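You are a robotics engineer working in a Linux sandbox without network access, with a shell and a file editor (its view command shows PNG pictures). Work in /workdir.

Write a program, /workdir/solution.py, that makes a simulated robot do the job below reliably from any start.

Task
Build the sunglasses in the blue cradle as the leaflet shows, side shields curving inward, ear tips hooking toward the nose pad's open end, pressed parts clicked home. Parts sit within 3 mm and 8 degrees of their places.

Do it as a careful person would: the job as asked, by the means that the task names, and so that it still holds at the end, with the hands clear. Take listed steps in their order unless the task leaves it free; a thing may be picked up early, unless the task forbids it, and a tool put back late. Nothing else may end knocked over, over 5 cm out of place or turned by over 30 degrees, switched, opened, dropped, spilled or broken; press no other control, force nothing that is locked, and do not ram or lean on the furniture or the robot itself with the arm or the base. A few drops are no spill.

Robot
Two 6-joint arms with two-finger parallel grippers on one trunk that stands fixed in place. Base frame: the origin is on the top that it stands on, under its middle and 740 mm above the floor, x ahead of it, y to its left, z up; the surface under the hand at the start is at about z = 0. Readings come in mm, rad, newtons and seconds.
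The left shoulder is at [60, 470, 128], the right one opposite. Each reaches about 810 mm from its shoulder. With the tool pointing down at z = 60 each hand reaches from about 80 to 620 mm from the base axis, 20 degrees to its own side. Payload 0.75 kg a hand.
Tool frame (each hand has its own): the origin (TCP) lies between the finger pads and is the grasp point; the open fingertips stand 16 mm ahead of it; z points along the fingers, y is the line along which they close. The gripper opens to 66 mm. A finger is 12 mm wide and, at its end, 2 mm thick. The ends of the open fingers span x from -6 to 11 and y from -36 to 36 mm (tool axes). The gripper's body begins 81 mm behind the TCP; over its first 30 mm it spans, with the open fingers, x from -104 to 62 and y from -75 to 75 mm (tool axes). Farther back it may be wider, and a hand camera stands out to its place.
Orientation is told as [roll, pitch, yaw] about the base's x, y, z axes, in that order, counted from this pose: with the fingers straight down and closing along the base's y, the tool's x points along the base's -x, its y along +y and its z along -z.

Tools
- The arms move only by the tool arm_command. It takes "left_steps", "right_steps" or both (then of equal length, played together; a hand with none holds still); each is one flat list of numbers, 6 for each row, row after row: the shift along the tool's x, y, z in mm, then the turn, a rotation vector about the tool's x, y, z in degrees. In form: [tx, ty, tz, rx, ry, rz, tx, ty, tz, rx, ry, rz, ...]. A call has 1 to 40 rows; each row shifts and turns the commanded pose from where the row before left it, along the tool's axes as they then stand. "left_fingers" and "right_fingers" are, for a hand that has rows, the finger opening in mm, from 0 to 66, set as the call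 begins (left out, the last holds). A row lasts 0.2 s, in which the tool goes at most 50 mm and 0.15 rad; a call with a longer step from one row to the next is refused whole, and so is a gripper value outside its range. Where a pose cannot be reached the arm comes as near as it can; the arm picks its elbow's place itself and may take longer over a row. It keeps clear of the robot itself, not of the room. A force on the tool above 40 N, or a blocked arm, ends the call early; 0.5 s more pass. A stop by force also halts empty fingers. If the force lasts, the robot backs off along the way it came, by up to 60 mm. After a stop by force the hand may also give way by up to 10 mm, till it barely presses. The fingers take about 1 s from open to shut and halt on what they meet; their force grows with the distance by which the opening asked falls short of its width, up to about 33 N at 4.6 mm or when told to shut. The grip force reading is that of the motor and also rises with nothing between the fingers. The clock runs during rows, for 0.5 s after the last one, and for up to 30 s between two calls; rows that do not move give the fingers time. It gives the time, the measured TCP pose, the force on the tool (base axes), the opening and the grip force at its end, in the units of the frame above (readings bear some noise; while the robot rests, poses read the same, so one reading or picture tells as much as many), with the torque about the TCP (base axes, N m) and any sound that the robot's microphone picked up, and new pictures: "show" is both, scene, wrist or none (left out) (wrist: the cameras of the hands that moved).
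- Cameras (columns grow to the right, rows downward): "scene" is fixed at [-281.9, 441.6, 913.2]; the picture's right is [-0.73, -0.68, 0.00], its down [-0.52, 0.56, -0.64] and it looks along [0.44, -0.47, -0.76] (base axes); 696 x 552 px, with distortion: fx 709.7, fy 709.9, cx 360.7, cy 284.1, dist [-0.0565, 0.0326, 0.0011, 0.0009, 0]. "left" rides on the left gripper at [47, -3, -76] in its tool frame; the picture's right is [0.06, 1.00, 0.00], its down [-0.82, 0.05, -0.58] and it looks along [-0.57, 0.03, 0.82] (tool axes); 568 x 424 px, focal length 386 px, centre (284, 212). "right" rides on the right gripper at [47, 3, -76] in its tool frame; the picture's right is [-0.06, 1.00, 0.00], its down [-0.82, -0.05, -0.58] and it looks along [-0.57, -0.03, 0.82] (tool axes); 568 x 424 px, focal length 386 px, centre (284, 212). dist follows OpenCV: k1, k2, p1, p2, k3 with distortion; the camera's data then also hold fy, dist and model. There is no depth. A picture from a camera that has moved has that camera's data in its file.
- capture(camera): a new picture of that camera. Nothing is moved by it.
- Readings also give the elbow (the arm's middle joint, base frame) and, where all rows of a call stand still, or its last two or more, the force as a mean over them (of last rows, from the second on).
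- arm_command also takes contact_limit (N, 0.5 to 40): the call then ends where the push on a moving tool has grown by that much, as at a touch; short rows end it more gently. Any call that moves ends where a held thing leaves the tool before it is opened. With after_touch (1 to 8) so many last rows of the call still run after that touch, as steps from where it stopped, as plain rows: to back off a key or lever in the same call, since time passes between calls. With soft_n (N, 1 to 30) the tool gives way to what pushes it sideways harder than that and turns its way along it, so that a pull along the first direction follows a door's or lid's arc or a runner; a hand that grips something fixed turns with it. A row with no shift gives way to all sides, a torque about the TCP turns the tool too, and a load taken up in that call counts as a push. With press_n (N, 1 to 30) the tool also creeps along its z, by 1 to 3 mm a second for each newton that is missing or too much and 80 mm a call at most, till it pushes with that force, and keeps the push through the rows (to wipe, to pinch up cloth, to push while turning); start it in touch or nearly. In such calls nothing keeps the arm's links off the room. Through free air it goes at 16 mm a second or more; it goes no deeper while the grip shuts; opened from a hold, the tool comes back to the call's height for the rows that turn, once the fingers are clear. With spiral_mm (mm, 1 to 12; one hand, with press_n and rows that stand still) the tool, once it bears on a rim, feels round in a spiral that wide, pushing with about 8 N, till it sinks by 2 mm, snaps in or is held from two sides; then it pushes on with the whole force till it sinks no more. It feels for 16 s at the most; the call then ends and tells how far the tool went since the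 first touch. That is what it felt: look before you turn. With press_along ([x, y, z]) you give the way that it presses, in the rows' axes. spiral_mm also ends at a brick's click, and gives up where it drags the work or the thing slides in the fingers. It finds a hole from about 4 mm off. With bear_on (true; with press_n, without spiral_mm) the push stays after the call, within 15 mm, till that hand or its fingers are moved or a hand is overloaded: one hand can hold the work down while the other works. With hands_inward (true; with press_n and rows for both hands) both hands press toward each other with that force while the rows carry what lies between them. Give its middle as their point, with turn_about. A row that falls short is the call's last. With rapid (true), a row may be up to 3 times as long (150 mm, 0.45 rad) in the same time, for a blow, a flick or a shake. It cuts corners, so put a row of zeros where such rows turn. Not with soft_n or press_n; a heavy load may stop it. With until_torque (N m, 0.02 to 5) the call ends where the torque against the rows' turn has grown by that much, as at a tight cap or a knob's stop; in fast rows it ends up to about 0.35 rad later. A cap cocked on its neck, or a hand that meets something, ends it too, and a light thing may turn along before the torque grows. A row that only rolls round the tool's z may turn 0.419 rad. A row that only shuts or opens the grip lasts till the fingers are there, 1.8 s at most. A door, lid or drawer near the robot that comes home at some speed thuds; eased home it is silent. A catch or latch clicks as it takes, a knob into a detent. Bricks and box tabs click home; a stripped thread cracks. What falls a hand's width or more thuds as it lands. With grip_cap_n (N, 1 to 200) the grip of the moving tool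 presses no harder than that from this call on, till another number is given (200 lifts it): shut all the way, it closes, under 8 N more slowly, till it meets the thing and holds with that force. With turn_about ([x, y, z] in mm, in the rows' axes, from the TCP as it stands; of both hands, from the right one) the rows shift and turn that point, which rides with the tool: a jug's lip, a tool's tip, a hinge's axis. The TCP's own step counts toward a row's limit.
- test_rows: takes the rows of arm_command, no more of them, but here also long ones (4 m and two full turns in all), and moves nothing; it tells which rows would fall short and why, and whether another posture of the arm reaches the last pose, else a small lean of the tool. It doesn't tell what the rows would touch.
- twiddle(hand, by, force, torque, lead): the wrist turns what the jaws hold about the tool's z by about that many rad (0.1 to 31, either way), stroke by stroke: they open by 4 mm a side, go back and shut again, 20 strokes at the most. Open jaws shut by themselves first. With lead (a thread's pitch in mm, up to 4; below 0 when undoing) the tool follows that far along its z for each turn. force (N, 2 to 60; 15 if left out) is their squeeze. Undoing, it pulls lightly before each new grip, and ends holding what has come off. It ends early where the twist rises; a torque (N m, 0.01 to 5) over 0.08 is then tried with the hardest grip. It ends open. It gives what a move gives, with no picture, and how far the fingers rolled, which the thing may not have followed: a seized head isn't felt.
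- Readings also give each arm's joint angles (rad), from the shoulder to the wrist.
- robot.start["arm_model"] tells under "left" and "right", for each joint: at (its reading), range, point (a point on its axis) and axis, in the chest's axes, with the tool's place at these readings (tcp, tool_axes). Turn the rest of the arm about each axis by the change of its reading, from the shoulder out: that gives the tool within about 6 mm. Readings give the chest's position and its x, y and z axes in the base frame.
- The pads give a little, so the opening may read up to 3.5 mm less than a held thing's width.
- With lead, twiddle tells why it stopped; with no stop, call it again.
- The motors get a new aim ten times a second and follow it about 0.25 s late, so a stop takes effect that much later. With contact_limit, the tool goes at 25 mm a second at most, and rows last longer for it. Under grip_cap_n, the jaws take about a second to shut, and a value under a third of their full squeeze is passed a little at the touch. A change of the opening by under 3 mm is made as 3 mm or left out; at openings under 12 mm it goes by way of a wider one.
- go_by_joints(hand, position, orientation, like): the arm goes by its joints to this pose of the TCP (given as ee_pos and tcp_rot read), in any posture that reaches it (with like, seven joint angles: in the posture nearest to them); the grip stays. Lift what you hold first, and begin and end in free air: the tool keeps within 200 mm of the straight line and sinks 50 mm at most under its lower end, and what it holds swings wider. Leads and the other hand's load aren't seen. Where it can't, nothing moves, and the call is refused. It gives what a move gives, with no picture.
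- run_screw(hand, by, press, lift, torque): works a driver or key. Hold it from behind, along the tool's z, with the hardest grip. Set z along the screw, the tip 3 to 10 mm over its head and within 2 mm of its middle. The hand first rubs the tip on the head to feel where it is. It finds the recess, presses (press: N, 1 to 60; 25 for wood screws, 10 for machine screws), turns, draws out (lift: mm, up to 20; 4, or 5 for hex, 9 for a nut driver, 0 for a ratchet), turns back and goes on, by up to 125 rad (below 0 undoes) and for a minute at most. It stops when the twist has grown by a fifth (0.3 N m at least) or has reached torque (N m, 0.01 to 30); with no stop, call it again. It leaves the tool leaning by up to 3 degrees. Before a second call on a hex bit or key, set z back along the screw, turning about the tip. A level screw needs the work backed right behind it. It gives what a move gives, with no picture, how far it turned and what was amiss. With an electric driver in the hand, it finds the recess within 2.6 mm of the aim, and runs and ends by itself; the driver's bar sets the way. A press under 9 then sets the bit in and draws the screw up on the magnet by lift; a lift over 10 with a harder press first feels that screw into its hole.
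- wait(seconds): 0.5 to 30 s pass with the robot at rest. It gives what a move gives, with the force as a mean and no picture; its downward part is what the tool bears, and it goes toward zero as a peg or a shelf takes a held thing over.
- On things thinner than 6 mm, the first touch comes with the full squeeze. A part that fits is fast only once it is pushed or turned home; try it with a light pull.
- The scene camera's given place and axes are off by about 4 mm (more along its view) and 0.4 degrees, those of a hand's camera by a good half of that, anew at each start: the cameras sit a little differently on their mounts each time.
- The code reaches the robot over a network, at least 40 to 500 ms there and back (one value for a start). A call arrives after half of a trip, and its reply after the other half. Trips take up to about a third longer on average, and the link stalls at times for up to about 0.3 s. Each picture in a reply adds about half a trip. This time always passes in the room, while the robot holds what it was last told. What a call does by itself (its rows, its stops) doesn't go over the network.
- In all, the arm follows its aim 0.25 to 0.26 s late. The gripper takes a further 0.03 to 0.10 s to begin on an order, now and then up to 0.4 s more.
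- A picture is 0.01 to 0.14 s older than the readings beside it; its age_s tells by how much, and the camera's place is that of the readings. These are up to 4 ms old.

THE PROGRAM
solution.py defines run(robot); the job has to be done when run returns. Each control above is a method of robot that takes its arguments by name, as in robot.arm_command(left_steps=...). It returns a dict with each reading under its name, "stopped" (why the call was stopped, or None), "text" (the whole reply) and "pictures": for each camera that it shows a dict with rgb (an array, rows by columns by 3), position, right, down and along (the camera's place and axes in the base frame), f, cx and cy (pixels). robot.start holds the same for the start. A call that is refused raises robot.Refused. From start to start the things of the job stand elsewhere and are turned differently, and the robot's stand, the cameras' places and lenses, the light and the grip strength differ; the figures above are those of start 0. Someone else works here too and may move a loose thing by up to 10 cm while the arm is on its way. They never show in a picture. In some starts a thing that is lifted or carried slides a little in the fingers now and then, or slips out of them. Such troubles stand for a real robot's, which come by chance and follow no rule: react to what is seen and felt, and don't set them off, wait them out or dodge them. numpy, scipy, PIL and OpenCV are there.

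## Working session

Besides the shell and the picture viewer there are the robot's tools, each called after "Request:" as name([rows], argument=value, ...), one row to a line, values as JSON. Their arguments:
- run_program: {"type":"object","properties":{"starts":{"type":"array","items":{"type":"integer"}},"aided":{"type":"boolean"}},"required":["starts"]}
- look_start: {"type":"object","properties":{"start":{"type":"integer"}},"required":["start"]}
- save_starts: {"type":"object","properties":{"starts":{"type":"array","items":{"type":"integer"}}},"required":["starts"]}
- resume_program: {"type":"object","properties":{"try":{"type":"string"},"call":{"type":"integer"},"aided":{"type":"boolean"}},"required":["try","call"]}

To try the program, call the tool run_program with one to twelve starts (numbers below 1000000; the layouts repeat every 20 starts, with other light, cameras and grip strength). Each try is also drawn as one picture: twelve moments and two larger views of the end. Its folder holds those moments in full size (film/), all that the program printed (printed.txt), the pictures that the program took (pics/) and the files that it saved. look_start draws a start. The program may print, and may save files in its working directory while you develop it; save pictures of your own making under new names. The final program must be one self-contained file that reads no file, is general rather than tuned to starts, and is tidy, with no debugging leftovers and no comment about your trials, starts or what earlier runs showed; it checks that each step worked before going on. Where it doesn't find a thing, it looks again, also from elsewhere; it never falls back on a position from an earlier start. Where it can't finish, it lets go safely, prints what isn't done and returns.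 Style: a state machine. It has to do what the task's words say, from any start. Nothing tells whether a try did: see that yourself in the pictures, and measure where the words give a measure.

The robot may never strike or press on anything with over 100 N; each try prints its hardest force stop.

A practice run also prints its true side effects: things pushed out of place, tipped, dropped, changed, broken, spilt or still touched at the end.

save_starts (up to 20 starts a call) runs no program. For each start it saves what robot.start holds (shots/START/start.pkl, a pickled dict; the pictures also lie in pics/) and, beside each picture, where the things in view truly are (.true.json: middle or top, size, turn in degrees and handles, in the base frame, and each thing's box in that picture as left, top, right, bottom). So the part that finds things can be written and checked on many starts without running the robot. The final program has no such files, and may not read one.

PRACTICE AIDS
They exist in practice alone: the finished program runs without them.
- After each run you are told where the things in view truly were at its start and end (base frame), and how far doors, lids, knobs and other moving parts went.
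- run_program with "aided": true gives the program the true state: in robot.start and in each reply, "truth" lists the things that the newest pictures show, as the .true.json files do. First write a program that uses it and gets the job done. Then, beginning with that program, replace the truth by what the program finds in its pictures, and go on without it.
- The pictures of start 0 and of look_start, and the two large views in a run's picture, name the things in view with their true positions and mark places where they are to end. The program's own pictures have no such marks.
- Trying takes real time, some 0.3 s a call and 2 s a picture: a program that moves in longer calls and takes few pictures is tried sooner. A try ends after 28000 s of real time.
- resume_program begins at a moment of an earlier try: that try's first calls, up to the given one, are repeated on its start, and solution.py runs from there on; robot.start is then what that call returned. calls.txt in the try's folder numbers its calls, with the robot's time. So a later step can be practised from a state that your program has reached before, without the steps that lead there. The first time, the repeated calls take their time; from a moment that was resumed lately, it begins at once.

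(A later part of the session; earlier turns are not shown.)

View /tmp/a.png

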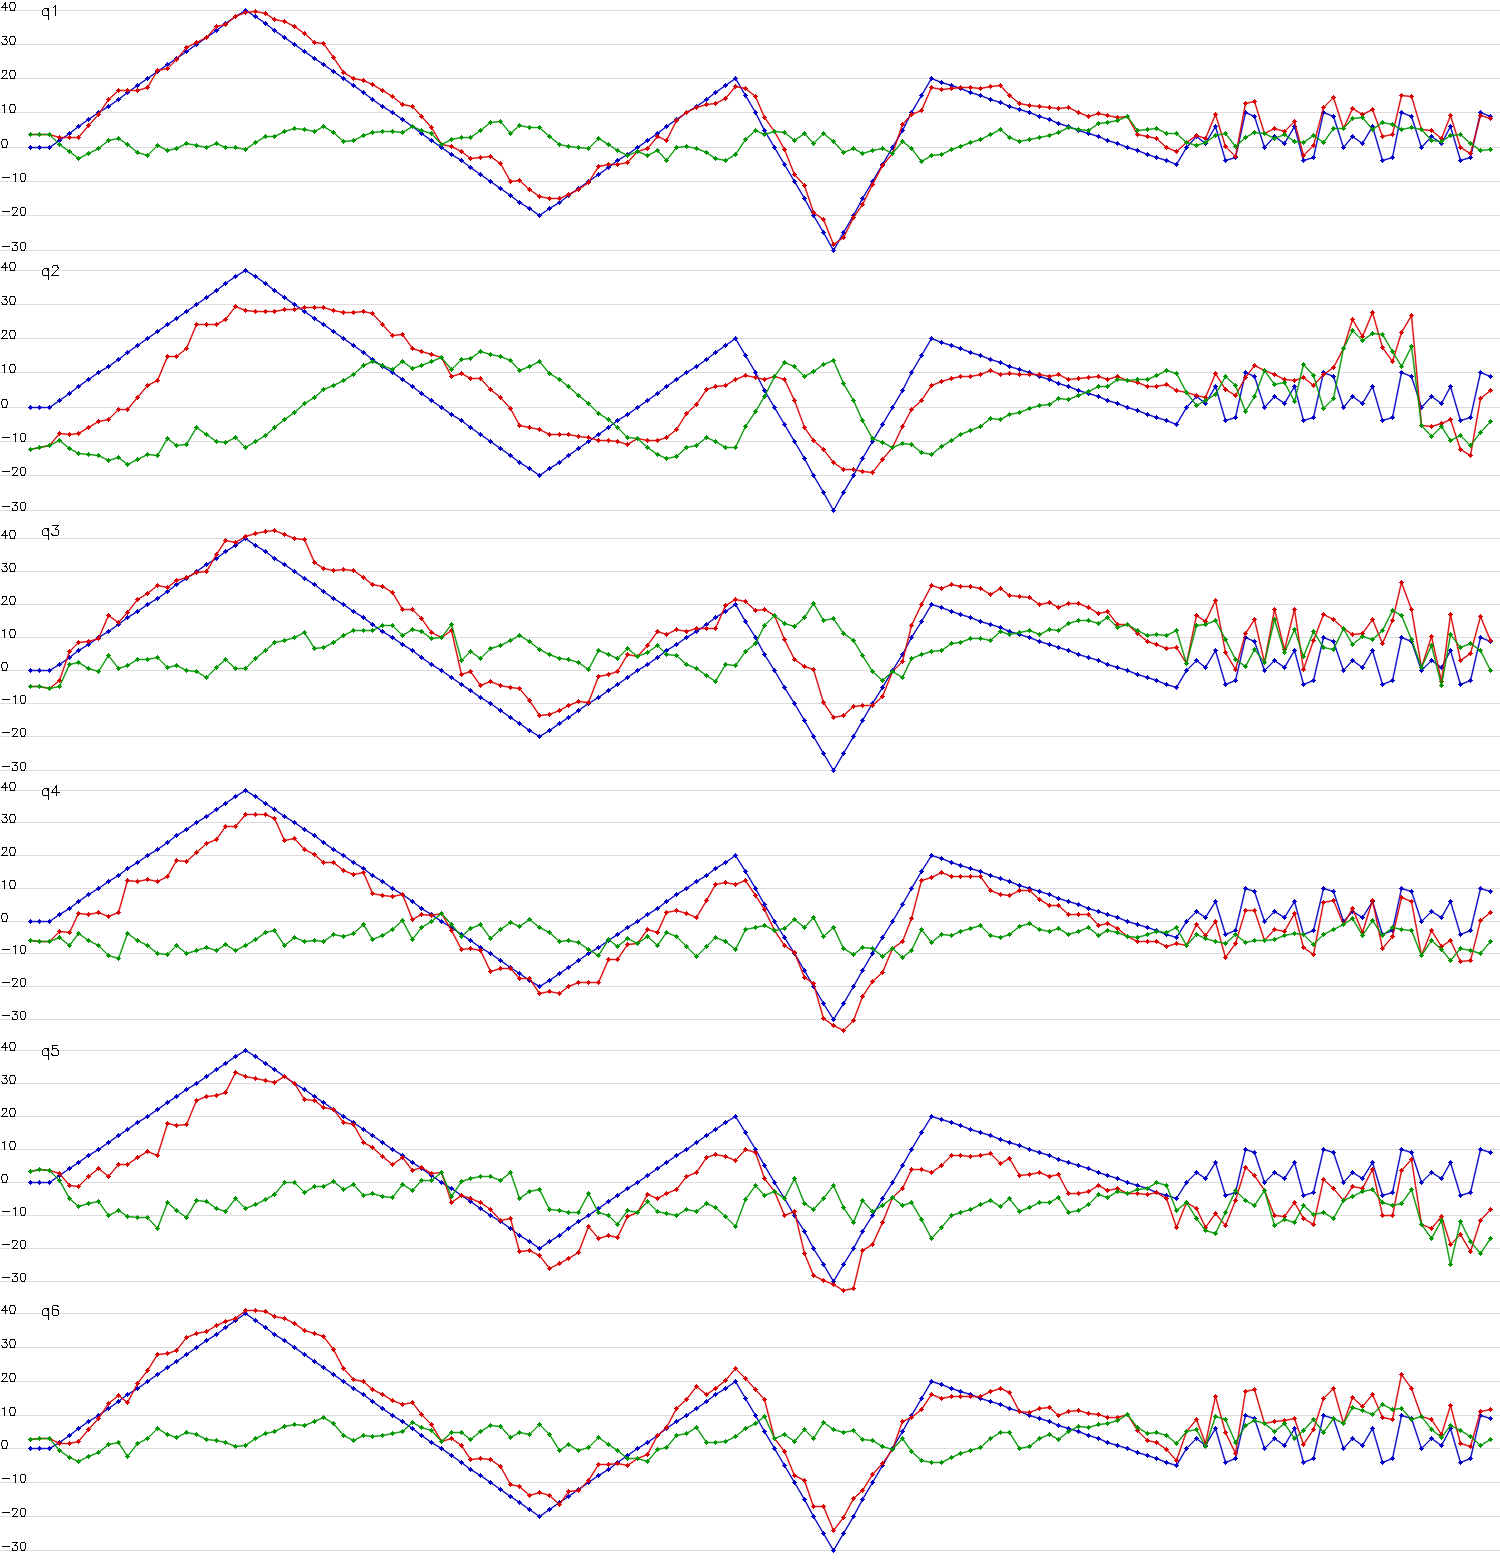

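```bash
cd /workdir; ls; ls dev src runs; cat mk.sh; cat src/a_geometry.py
```

```text
__pycache__
dev
mk.sh
pics
runs
shots
solution.py
src
start0
dev:
ba.py
ba_state.pkl
crop.py
e1.py
e2.py
eng0.py
exp_base.py
fing.py
grid.py
lib0.py
mont.py
par0.py
plot.py

runs:
002_start7
003_start0
004_start0
005_start0
006_start0
007_start0
008_start0
009_start0

src:
a_geometry.py
b_vision.py
c_fit.py
d_arm.py
cd /workdir; cat src/[a-d]_*.py dev/exp_base.py $1 > solution.py; python3 -m py_compile solution.py
"""Builds the sunglasses in the blue cradle.

Every thing is a small set of convex solids. The hand cameras track the edges of these
solids, which calibrates the arms and locates board, frame and parts. A state machine
then takes each part of the leaflet through find, pick, carry, fit and check.
Lengths are in mm and angles in rad; poses are 4 x 4 matrices.
"""
import itertools
from dataclasses import dataclass

import cv2
import numpy as np
from scipy.spatial import ConvexHull

X, Y, Z = np.eye(3)
DEG = np.pi / 180


# ---------------------------------------------------------------- poses

def pose(rotation=None, position=(0, 0, 0)):
    m = np.eye(4)
    m[:3, 3] = position
    if rotation is not None:
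        m[:3, :3] = rotation
    return m


def shift(*position):
    return pose(position=np.ravel(position))


def turn(vector):
    return cv2.Rodrigues(np.asarray(vector, float))[0]


def turn_vector(rotation):
    return cv2.Rodrigues(np.ascontiguousarray(rotation))[0].ravel()


def turn_between(a, b):
    """The smallest rotation that takes direction a to direction b."""
    axis = np.cross(a, b)
    if np.linalg.norm(axis) < 1e-6:
        axis = np.cross(a, X if abs(a[0]) < 0.9 else Y)
    return turn(unit(axis) * angle(a, b))


def inverse(m):
    return pose(m[:3, :3].T, -m[:3, :3].T @ m[:3, 3])


def apply(m, points):
    return np.asarray(points, float) @ m[:3, :3].T + m[:3, 3]


def from_twist(v):
    return pose(turn(v[3:]), v[:3])


def to_twist(m):
    return np.r_[m[:3, 3], turn_vector(m[:3, :3])]


def turned_about(point, vector):
    return shift(point) @ pose(turn(vector)) @ shift(-np.asarray(point, float))


def blend(a, b, share):
    return a @ from_twist(share * to_twist(inverse(a) @ b))


def unit(v):
    return np.asarray(v, float) / np.linalg.norm(v)


def angle(a, b):
    return np.arccos(np.clip(unit(a) @ unit(b), -1, 1))


def size(v):
    return float(np.linalg.norm(v))


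# ---------------------------------------------------------------- shapes

COLOURS = dict(
    white=(225, 222, 220), cradle=(60, 85, 125), mat=(170, 170, 172), wood=(175, 125, 75),
    table=(160, 105, 62), black=(30, 30, 32), robot=(48, 48, 52), red=(205, 55, 55),
    blue=(45, 85, 175), green=(60, 160, 80), yellow=(190, 160, 35), orange=(200, 95, 30),
    brown=(75, 48, 30))
MATERIALS = list(COLOURS)
PALETTE = np.array(list(COLOURS.values()), float)


def rectangle(x0, x1, y0, y1, z):
    return np.array([[x0, y0, z], [x1, y0, z], [x1, y1, z], [x0, y1, z]], float)


def centred(half_x, half_y, z, x=0, y=0):
    return rectangle(x - half_x, x + half_x, y - half_y, y + half_y, z)


def upright(x, y0, y1, z0, z1):
    return np.array([[x, y0, z0], [x, y1, z0], [x, y1, z1], [x, y0, z1]], float)


def loft(first, second, material, edges='fsj'):
    """A convex solid between two outlines; edges names those that show: of the first
    outline, of the second, and those that join the two."""
    return np.vstack([first, second]), material, edges


def box(x0, x1, y0, y1, z0, z1, material, edges='fsj'):
    return loft(rectangle(x0, x1, y0, y1, z0), rectangle(x0, x1, y0, y1, z1), material, edges)


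def tube(outer0, outer1, inner0, inner1, material):
    def wall(outer, inner, k):
        return np.array([outer[k], outer[k - 1], inner[k - 1], inner[k]])
    return [loft(wall(outer0, inner0, k), wall(outer1, inner1, k), material) for k in range(4)]


def ring(y, profile, material, count=28):
    r, z = np.array(profile, float).T
    cuts = [np.c_[r * np.cos(a), y + r * np.sin(a), z] for a in np.linspace(0, 2 * np.pi, count + 1)]
    return [loft(a, b, material, 'j') for a, b in zip(cuts, cuts[1:])]


def disc(x, y, radius, z0, z1, material, edges='fs', count=40):
    a = np.arange(count) * 2 * np.pi / count
    rims = [np.c_[x + radius * np.cos(a), y + radius * np.sin(a), np.full(count, z)] for z in (z0, z1)]
    return loft(*rims, material, edges)


class Shape:
    """Convex solids, with their face planes and with samples along their visible edges."""

    def __init__(self, solids, spacing=1.5):
        self.corners = [corners for corners, _, _ in solids]
        self.materials = [MATERIALS.index(material) for _, material, _ in solids]
        self.vertices = np.vstack(self.corners)
        self.centres = np.array([c.mean(0) for c in self.corners])
        self.radii = np.array([np.linalg.norm(c - c.mean(0), axis=1).max() for c in self.corners])
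        self.planes = [np.unique(ConvexHull(c).equations.round(6), axis=0) for c in self.corners]
        self.middle = (self.vertices.min(0) + self.vertices.max(0)) / 2
        self.radius = np.linalg.norm(self.vertices - self.middle, axis=1).max()
        samples = [np.zeros((0, 6))]
        for corners, _, edges in solids:
            n = len(corners) // 2
            pairs = dict(f=[(k, (k + 1) % n) for k in range(n)],
                         s=[(n + k, n + (k + 1) % n) for k in range(n)],
                         j=[(k, n + k) for k in range(n)])
            for i, j in itertools.chain(*(pairs[kind] for kind in edges)):
                run = corners[j] - corners[i]
                if size(run) > 0.8:
                    count = int(np.clip(round(size(run) / spacing), 1, 40))
                    shares = (np.arange(count)[:, None] + 0.5) / count
                    samples.append(np.c_[corners[i] + shares * run, np.tile(unit(run), (count, 1))])
        self.points, self.tangents = np.hsplit(np.vstack(samples), 2)

    def distance(self, points):
        """A lower bound on each point's distance from the shape, below 0 inside it."""
        return np.min([(points @ p[:, :3].T + p[:, 3]).max(1) for p in self.planes], axis=0)


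# The board's and the frame's origin is on the table, under the middle of the frame.
BOARD_TOP = 9.0
BOARD_X, BOARD_Y = (-120, 80), (-250, 250)
RIM_Y, SOCKET_X, SOCKET_Y, STUD_X = 34.0, 4.0, 66.0, 7.5
HOLDER_X, HOLDER_Y, PEG_Y, PEDESTAL_X, PEDESTAL_Y = 35.0, 135.0, 205.0, -75.0, 130.0


def board_shape():
    solids = [box(*BOARD_X, *BOARD_Y, 0, 8.5, 'wood', ''),
              box(-119.2, 79.2, -249.2, 249.2, 8.5, BOARD_TOP, 'mat', 's'),
              box(-37.3, 37.3, -82.3, 82.3, BOARD_TOP, 17, 'cradle'),
              box(-108, -64.2, -17, 17, BOARD_TOP, 14.3, 'wood'),
              box(-80, -76, -2, 2, 14.3, 19.5, 'wood', '')]
    for s in (-1, 1):
        solids += [box(u * 27.2, u * 35, s * 22, s * 46, 17, 21, 'cradle', '') for u in (-1, 1)]
        solids += [box(-8, 16, s * 72.7, s * 80, 17, 21, 'cradle', ''),
                   disc(PEDESTAL_X, s * PEDESTAL_Y, 13, BOARD_TOP, 21, 'mat', '', 12),
                   loft(*(centred(11.8, 11.8, z, HOLDER_X, s * PEG_Y) for z in (BOARD_TOP, 14.7)), 'wood'),
                   loft(*(centred(2.8, 1.3, z, HOLDER_X, s * PEG_Y) for z in (14.7, 25)), 'wood', '')]
        solids += tube(*(centred(a, b, z, HOLDER_X, s * HOLDER_Y)
                         for a, b in ((15, 11), (7.7, 4.1)) for z in (BOARD_TOP, 33)), 'wood')
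    return Shape(solids, 2.5)


def frame_shape():
    solids = [box(2, 13, -12, 12, 17, 23.3, 'white'),
              loft(centred(2.4, 2.4, 23.3, STUD_X), centred(2.4, 2.4, 27.2, STUD_X), 'white'),
              loft(centred(2.4, 2.4, 27.2, STUD_X), centred(1.8, 1.8, 29.7, STUD_X), 'white', 's')]
    for s in (-1, 1):
        def cut(a, b, z):
            return centred(a, b, z, SOCKET_X, s * 66.15)
        solids += ring(s * RIM_Y, [(18.75, 17), (21.45, 17), (21.45, 20.3), (18.75, 20.3)], 'white')
        solids += ring(s * RIM_Y, [(21.45, 17), (26.5, 17), (26.5, 23.5), (22.8, 23.5), (21.45, 21.2)], 'white')
        solids += tube(cut(9.05, 5.7, 17), cut(9.05, 5.7, 28.2), cut(4.2, 2.25, 17), cut(4.2, 2.25, 28.2), 'white')
        solids += tube(cut(9.05, 5.7, 28.2), cut(9.05, 5.7, 30), cut(4.2, 2.25, 28.2), cut(5.2, 3.2, 30), 'white')
        solids += [box(-4, 12, s * 56, s * 61, 17, 21, 'white', '')]
    return Shape(solids, 2.0)


# A part's origin is the middle of its lower end, and its axes are those of its place.
def lens_shape():
    return Shape([disc(0, 0, 21, 0, 4, 'brown')])


def nose_shape():
    solids = tube(*(centred(half, half, z) for half in (6.05, 2.9) for z in (0, 7)), 'orange')
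    solids += [loft(centred(6.05, 6.05, 7), centred(6.05, 6.05, 11), 'orange')]
    solids += [loft(upright(-6, s * 2.2, s * 6, 1.1, 11), upright(-23.4, s * 8, s * 11, 1.1, 11), 'orange', 'sj')
               for s in (-1, 1)]
    return Shape(solids, 1.0)


def temple_shape(colour):
    return Shape([loft(centred(4, 2, 0), centred(4, 2, 10), colour),
                  loft(centred(5.8, 2.25, 10), centred(5.8, 2.25, 76.5), colour),
                  loft(centred(5.8, 2.25, 76.5), centred(4.1, 1.65, 85.5), colour, 'sj'),
                  loft(centred(3.05, 1.4, 85.5), centred(3.05, 1.4, 100), colour, 'j'),
                  loft(centred(3.05, 1.4, 100), centred(2.4, 1.0, 101), colour, 's')])


def shield_shape():
    solids = tube(*(centred(a, b, z) for a, b in ((9.25, 5.55), (6.9, 3.35)) for z in (0, 22)), 'black')
    for s in (-1, 1):
        root, bend, end = (upright(s * 9.25, -1.45, 1.45, 0, 21.9), upright(s * 17, 2, 4.9, 0, 18.85),
                           upright(s * 24.5, 9.5, 12.3, 0, 8.8))
        solids += [loft(root, bend, 'black', 'j'), loft(bend, end, 'black', 'sj')]
    return Shape(solids)


def tip_shape(colour):
    cuts = [centred(6.45, 4.5, 0), centred(6.45, 4.5, 15), rectangle(-6.7, 4.7, -3.9, 3.9, 26),
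            rectangle(-12.5, -1.8, -3.3, 3.3, 37), rectangle(-23, -15.3, -2.7, 2.7, 48)]
    return Shape([loft(a, b, colour) for a, b in zip(cuts, cuts[1:])])


FINGERTIP = np.array([3.4, 0, 15.7])        # middle of the line between the tips, tool frame


def finger_shape(side):
    def cut(back, thickness):
        return rectangle(-1.55 - 0.355 * back, 8.4 + 0.21 * back, side * (0.098 * back - 0.1),
                         side * thickness, FINGERTIP[2] - back)
    a = np.arange(8) * np.pi / 4
    bulge = [np.c_[21 + 10 * np.cos(a), np.full(8, side * y), 10 * np.sin(a) - 53] for y in (6.5, 27)]
    return Shape([loft(cut(0, 1.55), cut(35, 15.7), 'robot', 'fj'), loft(cut(35, 15.7), cut(55, 26), 'robot', ''),
                  loft(cut(55, 26), cut(76, 28), 'robot', ''), loft(*bulge, 'robot', ''),
                  box(-18, 24, side * 7, side * 28, -82, -58, 'robot', '')], 1.0)


BOARD, FRAME = board_shape(), frame_shape()
TABLE = Shape([box(-150, 800, -700, 700, -30, 0, 'table', '')])
TRUNK = Shape([disc(0, 0, 48, 0, 62, 'robot', '', 12), disc(0, 0, 27, 62, 600, 'robot', '', 12)])
FINGERS = {side: finger_shape(side) for side in (-1, 1)}
GRIPPER = Shape([box(-22, 24, -75, 75, -108, -81, 'robot'), box(-48, 26, -28, 28, -215, -108, 'robot'),
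                 box(24, 62, -12, 12, -94, -66, 'robot'), box(-106, -48, -24, 24, -152, -102, 'robot')], 8.0)


# ---------------------------------------------------------------- arm geometry

UPPER_ARM, FOREARM, HAND_LENGTH = np.array([59.55, 0, 300]), 300.0, 199.7
JOINT_LOW = np.array([-2.9, -1.0, 0.33, -2.9, 0.25, -2.9])
JOINT_HIGH = np.array([2.9, 1.17, 2.7, 2.9, 2.12, 2.9])
TOOL_DOWN = np.diag([-1.0, 1.0, -1.0])


def tool_rotation(yaw, pitch=0.0):
    return turn(yaw * Z) @ turn(pitch * Y) @ TOOL_DOWN


def forward(side, q):
    """Tool pose from joint angles; side is 1 for the left arm and -1 for the right."""
    upper = turn(q[0] * Z) @ turn(q[1] * Y)
    fore = upper @ turn(q[2] * Y)
    tool = fore @ turn(q[3] * Z) @ turn(q[4] * Y) @ turn(q[5] * Z)
    return pose(tool, shoulder(side) + upper @ UPPER_ARM + FOREARM * fore[:, 2] + HAND_LENGTH * tool[:, 2])


def backward(side, tool):
    """Joint angles for a tool pose; beyond its reach the arm comes out straight."""
    wrist = tool[:3, 3] - HAND_LENGTH * tool[:3, 2] - shoulder(side)
    upper, lean = size(UPPER_ARM), np.arctan2(UPPER_ARM[0], UPPER_ARM[2])
    bend = np.arccos(np.clip((wrist @ wrist - upper ** 2 - FOREARM ** 2) / (2 * upper * FOREARM), -1, 1))
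    waist = np.arctan2(wrist[1], wrist[0])
    lift = (np.arctan2(size(wrist[:2]), wrist[2]) - lean
            - np.arctan2(FOREARM * np.sin(bend), upper + FOREARM * np.cos(bend)))
    m = (turn(waist * Z) @ turn((lift + bend + lean) * Y)).T @ tool[:3, :3]
    return np.array([waist, lift, bend + lean, np.arctan2(m[1, 2], m[0, 2]),
                     np.arccos(np.clip(m[2, 2], -1, 1)), np.arctan2(m[2, 1], -m[2, 0])])


def shoulder(side):
    return np.array([60.0, 470.0 * side, 128.0])


def camera_mount(side):
    along = unit([-0.5742, 0.0343 * side, 0.818])
    down = unit(np.cross(along, [0.06 * side, 1, 0]))
    return pose(np.c_[np.cross(down, along), down, along], (47.15, -2.75 * side, -76.35))


MOUNTS = {side: camera_mount(side) for side in (-1, 1)}
```

```bash
cd /workdir; cat src/b_vision.py src/c_fit.py
```

```text
# ---------------------------------------------------------------- pictures and edges

def cast(scene, rays):
    """What each camera ray meets first in a list of (shape, pose in the camera):
    its depth, the index in the list, the material and the surface normal."""
    depth, normal = np.full(len(rays), 1e4), np.zeros((len(rays), 3))
    body, material = np.full(len(rays), -1), np.full(len(rays), -1)
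    directions = rays / np.linalg.norm(rays, axis=1, keepdims=True)
    for index, (shape, placed) in enumerate(scene):
        origin, local = inverse(placed)[:3, 3], rays @ placed[:3, :3]
        centres = apply(placed, shape.centres)
        near = (directions @ centres.T) ** 2 >= (centres ** 2).sum(1) - shape.radii ** 2
        for solid in np.nonzero(near.any(0))[0]:
            chosen, planes = np.nonzero(near[:, solid])[0], shape.planes[solid]
            slope = local[chosen] @ planes[:, :3].T
            slope[np.abs(slope) < 1e-12] = 1e-12
            reach = -(planes[:, :3] @ origin + planes[:, 3]) / slope
            entries = np.where(slope < 0, reach, -1e9)
            enter, leave = entries.max(1), np.where(slope > 0, reach, 1e9).min(1)
            hit = (enter <= leave) & (enter > 0) & (enter < depth[chosen])
            met = chosen[hit]
            depth[met], body[met], material[met] = enter[hit], index, shape.materials[solid]
            normal[met] = planes[entries[hit].argmax(1), :3] @ placed[:3, :3].T
    return depth, body, material, normal


@dataclass
class Edges:
    """Visible edge samples of a shape: points in its frame, their normals in the picture,
    and the materials to either side."""
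    points: np.ndarray
    normals: np.ndarray
    materials: np.ndarray

    def where(self, chosen):
        return Edges(self.points[chosen], self.normals[chosen], self.materials[chosen])

    @property
    def outline(self):
        return self.materials[:, 0] != self.materials[:, 1]


class Picture:
    """A hand camera's picture, with the readings of that hand."""

    def __init__(self, data, side, reading, gap):
        self.rgb = np.asarray(data['rgb'])[..., :3]
        self.smooth = cv2.GaussianBlur(np.sqrt(self.rgb.astype(np.float32)), (0, 0), 0.7)
        self.height, self.width = self.rgb.shape[:2]
        self.focal, self.centre = data['f'], np.array([data['cx'], data['cy']]) - 0.5
        self.side, self.reading, self.gap = side, reading, gap
        self.tool = self.camera = None

    def project(self, points):
        return points[:, :2] / np.maximum(points[:, 2:], 1) * self.focal + self.centre

    def rays(self, pixels):
        return np.c_[(np.asarray(pixels) - self.centre) / self.focal, np.ones(len(pixels))]

    def contains(self, pixels, border=4):
        return ((pixels > border) & (pixels < (self.width - 1 - border, self.height - 1 - border))).all(1)

    def edges(self, scene, index):
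        shape, placed = scene[index]
        points = apply(placed, shape.points)
        pixels = self.project(points)
        along = self.project(points + 0.1 * shape.tangents @ placed[:3, :3].T) - pixels
        length = np.linalg.norm(along, axis=1)
        seen = (points[:, 2] > 15) & self.contains(pixels) & (length * points[:, 2] > 0.025 * self.focal)
        own, depth, pixels = shape.points[seen], points[seen, 2], pixels[seen]
        normals = along[seen] @ [[0, 1], [-1, 0]] / length[seen, None]
        probes = np.vstack([pixels + offset * normals for offset in (-0.3, 0.3, -2, 2)])
        met, body, material, facing = (a.reshape(4, len(own), *a.shape[1:]) for a in cast(scene, self.rays(probes)))
        visible = ((np.abs(met[:2] - depth) < 1.2) & (body[:2] == index)).any(0) & (met[:2].min(0) > depth - 1.2)
        marked = (material[0] != material[1]) | ((facing[0] * facing[1]).sum(1) < 0.8) | (np.abs(met[0] - met[1]) > 3)
        clean = (material[:2] == material[2:]).all(0)
        return Edges(own, normals, material[:2].T).where(visible & marked & clean)

    def contrasts(self, edges):
        """The direction in colour of the step across each edge; zero where that is not known."""
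        step = np.sqrt(PALETTE[edges.materials[:, 1]]) - np.sqrt(PALETTE[edges.materials[:, 0]])
        length = np.linalg.norm(step, axis=1, keepdims=True)
        known = (length > 1.5) & (edges.materials >= 0).all(1, keepdims=True)
        return known * step / np.maximum(length, 1e-6)

    def match(self, edges, placed, radius):
        """How far along its normal the picture shows each edge, and how clearly (0 to 1)."""
        count = len(edges.points)
        if not count:
            return np.zeros(0), np.zeros(0)
        pixels, normals = self.project(apply(placed, edges.points)), edges.normals
        steps = np.arange(-radius - 1, radius + 1.01, 0.5)
        profile = 0
        for aside in (-1, 0, 1):
            grid = (pixels + aside * normals @ [[0, 1], [-1, 0]])[:, None] + steps[:, None] * normals[:, None]
            profile = profile + cv2.remap(self.smooth, grid.astype(np.float32), None, cv2.INTER_LINEAR,
                                          borderMode=cv2.BORDER_REPLICATE) / 3
        slope, steps = profile[:, 2:] - profile[:, :-2], steps[1:-1]
        strength, contrast = np.linalg.norm(slope, axis=2), self.contrasts(edges)
        agrees = ((slope * contrast[:, None]).sum(2) > 0.3 * strength) | ~contrast.any(1)[:, None]
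        peak = np.pad((strength[:, 1:-1] >= strength[:, :-2]) & (strength[:, 1:-1] > strength[:, 2:]), ((0, 0), (1, 1)))
        merit = peak * agrees * np.sqrt(strength) * np.exp(-0.5 * (steps / (0.8 * radius)) ** 2)
        rows, best = np.arange(count), np.clip(merit.argmax(1), 1, len(steps) - 2)
        before, top, after = (strength[rows, best + k] for k in (-1, 0, 1))
        fine = np.clip(0.5 * (before - after) / np.minimum(before - 2 * top + after, -1e-6), -0.5, 0.5)
        return steps[best] + 0.5 * fine, (merit[rows, best] > 0) * np.clip((top - 0.08) / 0.6, 0, 1)

    def equations(self, edges, placed, radius, samples=50):
        """Normal equations for the twist, in the shape's own frame, that lays its edges on the picture's.
        Neighbouring samples err alike, so all together count as no more than so many samples."""
        if radius > 3:
            edges = edges.where(edges.outline)
        offsets, clarity = self.match(edges, placed, radius)
        points = apply(placed, edges.points)
        gradient = np.c_[edges.normals, -(edges.normals * points[:, :2]).sum(1) / points[:, 2]]
        gradient = (gradient * self.focal / points[:, 2:]) @ placed[:3, :3]
        jacobian = np.c_[gradient, np.cross(edges.points, gradient)]
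        weight = clarity ** 2 / (1 + (3 * offsets / radius) ** 2) * np.where(edges.outline, 1, 0.4)
        weight *= min(1, samples / max(weight.sum(), 1)) / (0.25 * radius) ** 2
        return jacobian.T @ (weight[:, None] * jacobian), jacobian.T @ (weight * offsets)

    def agreement(self, edges, placed, within=1.0):
        """For each edge sample, whether the picture shows it in its place."""
        offsets, clarity = self.match(edges, placed, 2)
        return (np.abs(offsets) < within) & (clarity > 0.1)

    def best_offset(self, edges, placed, reach, turns=(0,), scales=(1,)):
        """Searches the picture for an outline; gives the pixels where its samples fit best."""
        contrast = self.contrasts(edges).astype(np.float32)
        pixels = self.project(apply(placed, edges.points))
        slack, half = 20, int(reach) // 2
        border = 2 * (half + slack) + 2
        blurred = cv2.GaussianBlur(self.smooth, (0, 0), 2.0)
        dx, dy = (np.pad(cv2.Sobel(blurred, cv2.CV_32F, *order) / 8, ((border, border), (border, border), (0, 0)))
                  [::2, ::2] for order in ((1, 0), (0, 1)))
        useful = np.nonzero(contrast.any(1))[0]
        useful = useful[np.unique(np.round(pixels[useful] / 5), axis=0, return_index=True)[1]]
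        if len(useful) < 6:
            return pixels
        maps = []
        for k in useful:
            u, v = np.round((pixels[k] + border) / 2).astype(int)
            window = np.s_[v - half - slack:v + half + slack + 1, u - half - slack:u + half + slack + 1]
            maps.append(np.clip((dx[window] * edges.normals[k, 0] + dy[window] * edges.normals[k, 1]) @ contrast[k],
                                -0.15, 0.35))
        middle, best = pixels[useful].mean(0), (-np.inf, pixels)
        for rotation, scale in itertools.product(turns, scales):
            moved = (pixels - middle) @ turn(rotation * Z)[:2, :2].T * scale + middle
            starts = np.clip(np.round((moved - pixels)[useful] / 2).astype(int), -slack, slack) + slack
            total = sum(m[v:v + 2 * half + 1, u:u + 2 * half + 1] for m, (u, v) in zip(maps, starts))
            if total.max() > best[0]:
                row, column = np.unravel_index(total.argmax(), total.shape)
                best = total.max(), moved + 2 * (np.array([column, row]) - half)
        return best[1]

    def point_equations(self, own, placed, pixels, spread):
        """Normal equations for the twist that brings a shape's points to the given pixels."""
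        points = apply(placed, own)
        matrix, vector = np.zeros((6, 6)), np.zeros(6)
        for axis in (0, 1):
            gradient = np.c_[np.tile(np.eye(2)[axis], (len(own), 1)), -points[:, axis] / points[:, 2]]
            gradient = (gradient * self.focal / points[:, 2:]) @ placed[:3, :3]
            jacobian = np.c_[gradient, np.cross(own, gradient)]
            matrix += jacobian.T @ jacobian
            vector += jacobian.T @ (pixels - self.project(points))[:, axis]
        return matrix / (len(own) * spread ** 2), vector / (len(own) * spread ** 2)

    def silhouette(self, scene, scale=1.0, corner=(0, 0), extent=None):
        """The pixels that a scene covers, in a window of the picture drawn at a scale."""
        width, height = extent or (self.width, self.height)
        mask = np.zeros((height, width), np.uint8)
        for shape, placed in scene:
            for corners in shape.corners:
                points = apply(placed, corners)
                front, behind = points[points[:, 2] >= 5], points[points[:, 2] < 5]
                if len(front):
                    cuts = [a + (b - a) * (a[2] - 5) / (a[2] - b[2]) for a in front for b in behind]
                    pixels = (self.project(np.vstack([front, *cuts])) - corner + 0.5) * scale - 0.5
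                    hull = cv2.convexHull(np.round(pixels * 8).astype(np.int32))
                    cv2.fillConvexPoly(mask, hull, 1, shift=3)
        return mask > 0


def fingers_at(tool, gap):
    return [(FINGERS[side], tool @ shift(0, side * gap / 2, 0)) for side in (-1, 1)]


def seen_from(camera, scene):
    view = inverse(camera)
    return [(shape, view @ placed) for shape, placed in scene]


# ---------------------------------------------------------------- calibration

class Calibration:
    """A Kalman filter over what the readings do not tell: for each arm the zeros of its joints,
    the seat of its camera and the play that is left, and the places of board and frame."""
    JOINTS, SEAT, PLAY = ({1: slice(k, k + 6), -1: slice(k + 18, k + 24)} for k in (0, 6, 12))
    BOARD, FRAME = slice(36, 42), slice(42, 48)
    PLAY_SPREAD = np.array([0.4, 0.4, 0.4, 0.004, 0.004, 0.003])

    def __init__(self):
        arm = np.r_[0.025, 0.02, 0.02, 0.05, 0.04, 0.04, 1.5, 1.5, 2.2, [0.005] * 3, self.PLAY_SPREAD]
        spread = np.r_[arm, arm, 50, 50, 0.2, 1e-4, 1e-4, 0.2, 0.3, 0.3, 0.05, 1e-4, 1e-4, 0.005]
        self.state, self.covariance = np.zeros(48), np.diag(spread ** 2)
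        self.origin = np.eye(4)
        self.posture = {}

    def tool(self, side, reading, state=None):
        """Where the tool truly is at a reading."""
        state = self.state if state is None else state
        return forward(side, backward(side, reading) + state[self.JOINTS[side]]) @ from_twist(state[self.PLAY[side]])

    def joints(self, side, tool):
        """The joint readings at which the tool truly has this pose."""
        return backward(side, tool @ inverse(from_twist(self.state[self.PLAY[side]]))) - self.state[self.JOINTS[side]]

    def mount(self, side, state=None):
        return MOUNTS[side] @ from_twist((self.state if state is None else state)[self.SEAT[side]])

    def board(self, state=None):
        return self.origin @ from_twist((self.state if state is None else state)[self.BOARD])

    def frame(self, state=None):
        return self.board(state) @ from_twist((self.state if state is None else state)[self.FRAME])

    def loosen(self, block, spread):
        self.covariance[block, block] += np.diag(np.square(spread))

    def after_contact(self, slide=1.0):
        """A push may have shifted the board on the table and the frame in its cradle."""
        self.loosen(self.BOARD, [slide, slide, 0, 0, 0, slide / 200])
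        self.loosen(self.FRAME, [0.3, 0.3, 0, 0, 0, 0.004])

    def moved(self, side, reading):
        """The play found in one posture says less about another, the more the two differ."""
        joints, block = backward(side, reading), self.PLAY[side]
        kept = 0.9 * np.exp(-size(joints - self.posture.get(side, joints)) / 0.5)
        self.posture[side] = joints
        self.state[block] *= kept
        self.covariance[block] *= kept
        self.covariance[:, block] *= kept
        self.loosen(block, self.PLAY_SPREAD * np.sqrt(1 - kept ** 2))

    def in_camera(self, picture, state):
        """The poses of board, frame and tool in a picture's camera."""
        hand = inverse(self.mount(picture.side, state))
        view = hand @ inverse(self.tool(picture.side, picture.reading, state))
        return dict(board=view @ self.board(state), frame=view @ self.frame(state), hand=hand)

    def jacobians(self, picture, state):
        at = self.in_camera(picture, state)
        result = {name: np.zeros((6, 48)) for name in at}
        for k in np.r_[self.JOINTS[picture.side], self.SEAT[picture.side], self.PLAY[picture.side], 36:48]:
            nudged = self.in_camera(picture, state + 1e-4 * np.eye(48)[k])
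            for name in at:
                result[name][:, k] = to_twist(inverse(at[name]) @ nudged[name]) / 1e-4
        return result

    def solve(self, state, jacobians, equations):
        """One Gauss-Newton step from state, for equations given as (carrier, matrix, vector)."""
        information = np.linalg.inv(self.covariance)
        vector = information @ (self.state - state)
        for name, matrix, part in equations:
            information = information + jacobians[name].T @ matrix @ jacobians[name]
            vector = vector + jacobians[name].T @ part
        covariance = np.linalg.inv(information)
        return state + covariance @ vector, (covariance + covariance.T) / 2

    def see_fingers(self, picture):
        """Finds the camera's seat from the outline of the open fingers."""
        state = self.state
        jacobians = self.jacobians(picture, state)
        for radius in (0, 6, 4, 3, 2, 2):
            hand = self.in_camera(picture, state)['hand']
            scene = fingers_at(hand, picture.gap)
            found = [picture.edges(scene, k) for k in (0, 1)]
            edges = Edges(np.vstack([e.points + [0, s * picture.gap / 2, 0] for e, s in zip(found, (-1, 1))]),
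                          np.vstack([e.normals for e in found]), np.vstack([e.materials for e in found]))
            edges = edges.where(edges.outline)
            edges.materials[edges.materials < 0] = MATERIALS.index('mat')
            if radius:
                equations = picture.equations(edges, hand, radius, 20)
            else:
                pixels = picture.best_offset(edges, hand, 24, scales=(0.96, 0.98, 1, 1.02, 1.04))
                equations = picture.point_equations(edges.points, hand, pixels, 1.0)
            state, covariance = self.solve(state, jacobians, [('hand', *equations)])
        fits = picture.agreement(edges, self.in_camera(picture, state)['hand']).mean() > 0.7
        if fits:
            self.state, self.covariance = state, covariance
        return fits

    def fit_board(self, picture, occluders, search):
        """Fits the edges of board and frame, first searching so many pixels around. Gives the share
        of their outline that then agrees, its number of samples, the state and the covariance."""
        state, names = self.state, ('board', 'frame')
        for radius in ((0, 8, 6, 4, 3, 2, 2) if search else (5, 3, 2, 2)):
            at = self.in_camera(picture, state)
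            if radius not in (2, 4, 6):
                tool = self.tool(picture.side, picture.reading, state)
                scene = [(BOARD, at['board']), (FRAME, at['frame']), *fingers_at(at['hand'], picture.gap),
                         *seen_from(tool @ inverse(at['hand']), [(TABLE, np.eye(4)), (TRUNK, np.eye(4)),
                                                                 *occluders(tool, self.board(state))])]
                edges = {name: picture.edges(scene, k) for k, name in enumerate(names)}
                jacobians = self.jacobians(picture, state)
                if sum(e.outline.sum() for e in edges.values()) < 20:
                    return 0.0, 0, self.state, self.covariance
            if radius:
                equations = [(name, *picture.equations(edges[name], at[name], radius)) for name in names]
            else:
                both = Edges(*(np.vstack([getattr(e, field) for e in edges.values()])
                               for field in ('points', 'normals', 'materials')))
                pixels = picture.best_offset(both, at['board'], search, np.arange(-4, 5, 2) * DEG * search / 50,
                                             1 + np.array([-0.04, 0, 0.04]) * search / 50)
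                equations = [('board', *picture.point_equations(both.points, at['board'], pixels, 1.0))]
            state, covariance = self.solve(state, jacobians, equations)
        at = self.in_camera(picture, state)
        agreed = np.hstack([picture.agreement(e.where(e.outline), at[name]) for name, e in edges.items()])
        return agreed.mean(), len(agreed), state, covariance

    def see_board(self, picture, occluders, search=0):
        """Takes a picture into the filter and notes its camera's pose; tells whether the board was seen."""
        self.moved(picture.side, picture.reading)
        share, count, state, covariance = self.fit_board(picture, occluders, search)
        if count and share < 0.7 and not search:
            before = self.covariance.copy()
            self.after_contact(5.0)
            wider = self.fit_board(picture, occluders, 30)
            self.covariance = before
            if wider[0] > share + 0.15:
                share, count, state, covariance = wider
        if share > 0.55:
            self.state, self.covariance = state, covariance
        picture.share = share
        picture.tool = self.tool(picture.side, picture.reading)
        picture.camera = picture.tool @ self.mount(picture.side)
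        return share > 0.55


def board_guesses(picture, camera):
    """Likely poses of the board in a picture taken from above, the best first."""
    cell, reach = 4.0, 140
    height, radius = 14.0, 70
    grid = (np.arange(2 * reach + 1) - reach) * cell
    below = camera[:3, 3] + camera[:3, 2] * (height - camera[2, 3]) / camera[2, 2]
    plane = np.stack([*np.meshgrid(grid + below[0], grid + below[1]), np.full((len(grid),) * 2, height)], axis=-1)
    pixels = picture.project(apply(inverse(camera), plane.reshape(-1, 3))).reshape(len(grid), -1, 2).astype(np.float32)
    free = ~picture.silhouette(fingers_at(inverse(MOUNTS[picture.side]), picture.gap - 6))
    valid = cv2.remap(free.astype(np.float32), pixels, None, cv2.INTER_NEAREST)

    def features(rgb, weight):
        logs = np.log(rgb.astype(np.float32) + 10)
        both = np.dstack([logs[..., 1], 2 * (logs[..., 2] - logs[..., 0])]) * weight[..., None]
        mean = cv2.GaussianBlur(both, (0, 0), 6) / (cv2.GaussianBlur(weight, (0, 0), 6)[..., None] + 1e-3)
        return np.clip(both - mean * weight[..., None], -0.4, 0.4)

    seen = features(cv2.remap(cv2.GaussianBlur(picture.rgb, (0, 0), 1.5), pixels, None, cv2.INTER_LINEAR), valid)
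    grid = (np.arange(2 * radius + 1) - radius) * cell
    u, v = np.meshgrid(grid, grid)
    above = pose(TOOL_DOWN, (0, 0, 3000))
    rays = np.c_[-u.ravel() / 3000, v.ravel() / 3000, np.ones(u.size)]
    material = cast(seen_from(above, [(shape, np.eye(4)) for shape in (BOARD, FRAME, TABLE)]), rays)[2]
    model = features(PALETTE[np.where(material < 0, MATERIALS.index('table'), material)].reshape(*u.shape, 3),
                     np.ones(u.shape, np.float32))
    guesses = []
    for yaw in np.arange(0, 360, 5):
        template = cv2.warpAffine(model, cv2.getRotationMatrix2D((radius, radius), -float(yaw), 1), u.shape)
        _, score, _, (column, row) = cv2.minMaxLoc(cv2.matchTemplate(seen, template, cv2.TM_CCORR))
        middle = plane[row + radius, column + radius]
        guesses.append((score, pose(turn(yaw * DEG * Z), (*middle[:2], 0))))
    return [placed for _, placed in sorted(guesses, key=lambda guess: -guess[0])]


# ---------------------------------------------------------------- parts in pictures

@dataclass
class View:
    """A picture, its camera's pose, and the other things that may show in it."""
    picture: Picture
    camera: np.ndarray
    others: list

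    def edges(self, shape, placed):
        scene = seen_from(self.camera, [(shape, placed), *self.others])
        return self.picture.edges(scene, 0), scene[0][1]


def stiffness(spread, axes=np.eye(4)):
    """Information on a part's twist, from spreads along other axes (their pose in the part)."""
    back = inverse(axes)
    carry = np.kron(np.eye(2), back[:3, :3])
    carry[:3, 3:] = np.cross(back[:3, 3], back[:3, :3].T).T
    return carry.T @ np.diag(1 / np.square(spread)) @ carry


def refine(shape, guess, information, views, radii=(6, 4, 3, 2, 2), search=0, start=None):
    """Fits a shape's edges to the views, held near a guess by its information."""
    placed = guess if start is None else start
    for radius in ((0, *radii) if search else radii):
        matrix, vector = information.copy(), -information @ to_twist(inverse(guess) @ placed)
        for view in views:
            edges, seen = view.edges(shape, placed)
            if len(edges.points) < 4:
                continue
            if radius:
                more = view.picture.equations(edges, seen, radius)
            else:
                pixels = view.picture.best_offset(edges, seen, search, np.arange(-6, 7, 3) * DEG)
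                more = view.picture.point_equations(edges.points, seen, pixels, 1.0)
            matrix, vector = matrix + more[0], vector + more[1]
        placed = placed @ from_twist(np.linalg.solve(matrix, vector))
    return placed


def agreement(shape, placed, views, within=1.0):
    """The share of a shape's outline that the views show in its place, and the number of samples."""
    agreed = []
    for view in views:
        edges, seen = view.edges(shape, placed)
        agreed += list(view.picture.agreement(edges.where(edges.outline), seen, within))
    return (np.mean(agreed) if agreed else 0.0), len(agreed)
```

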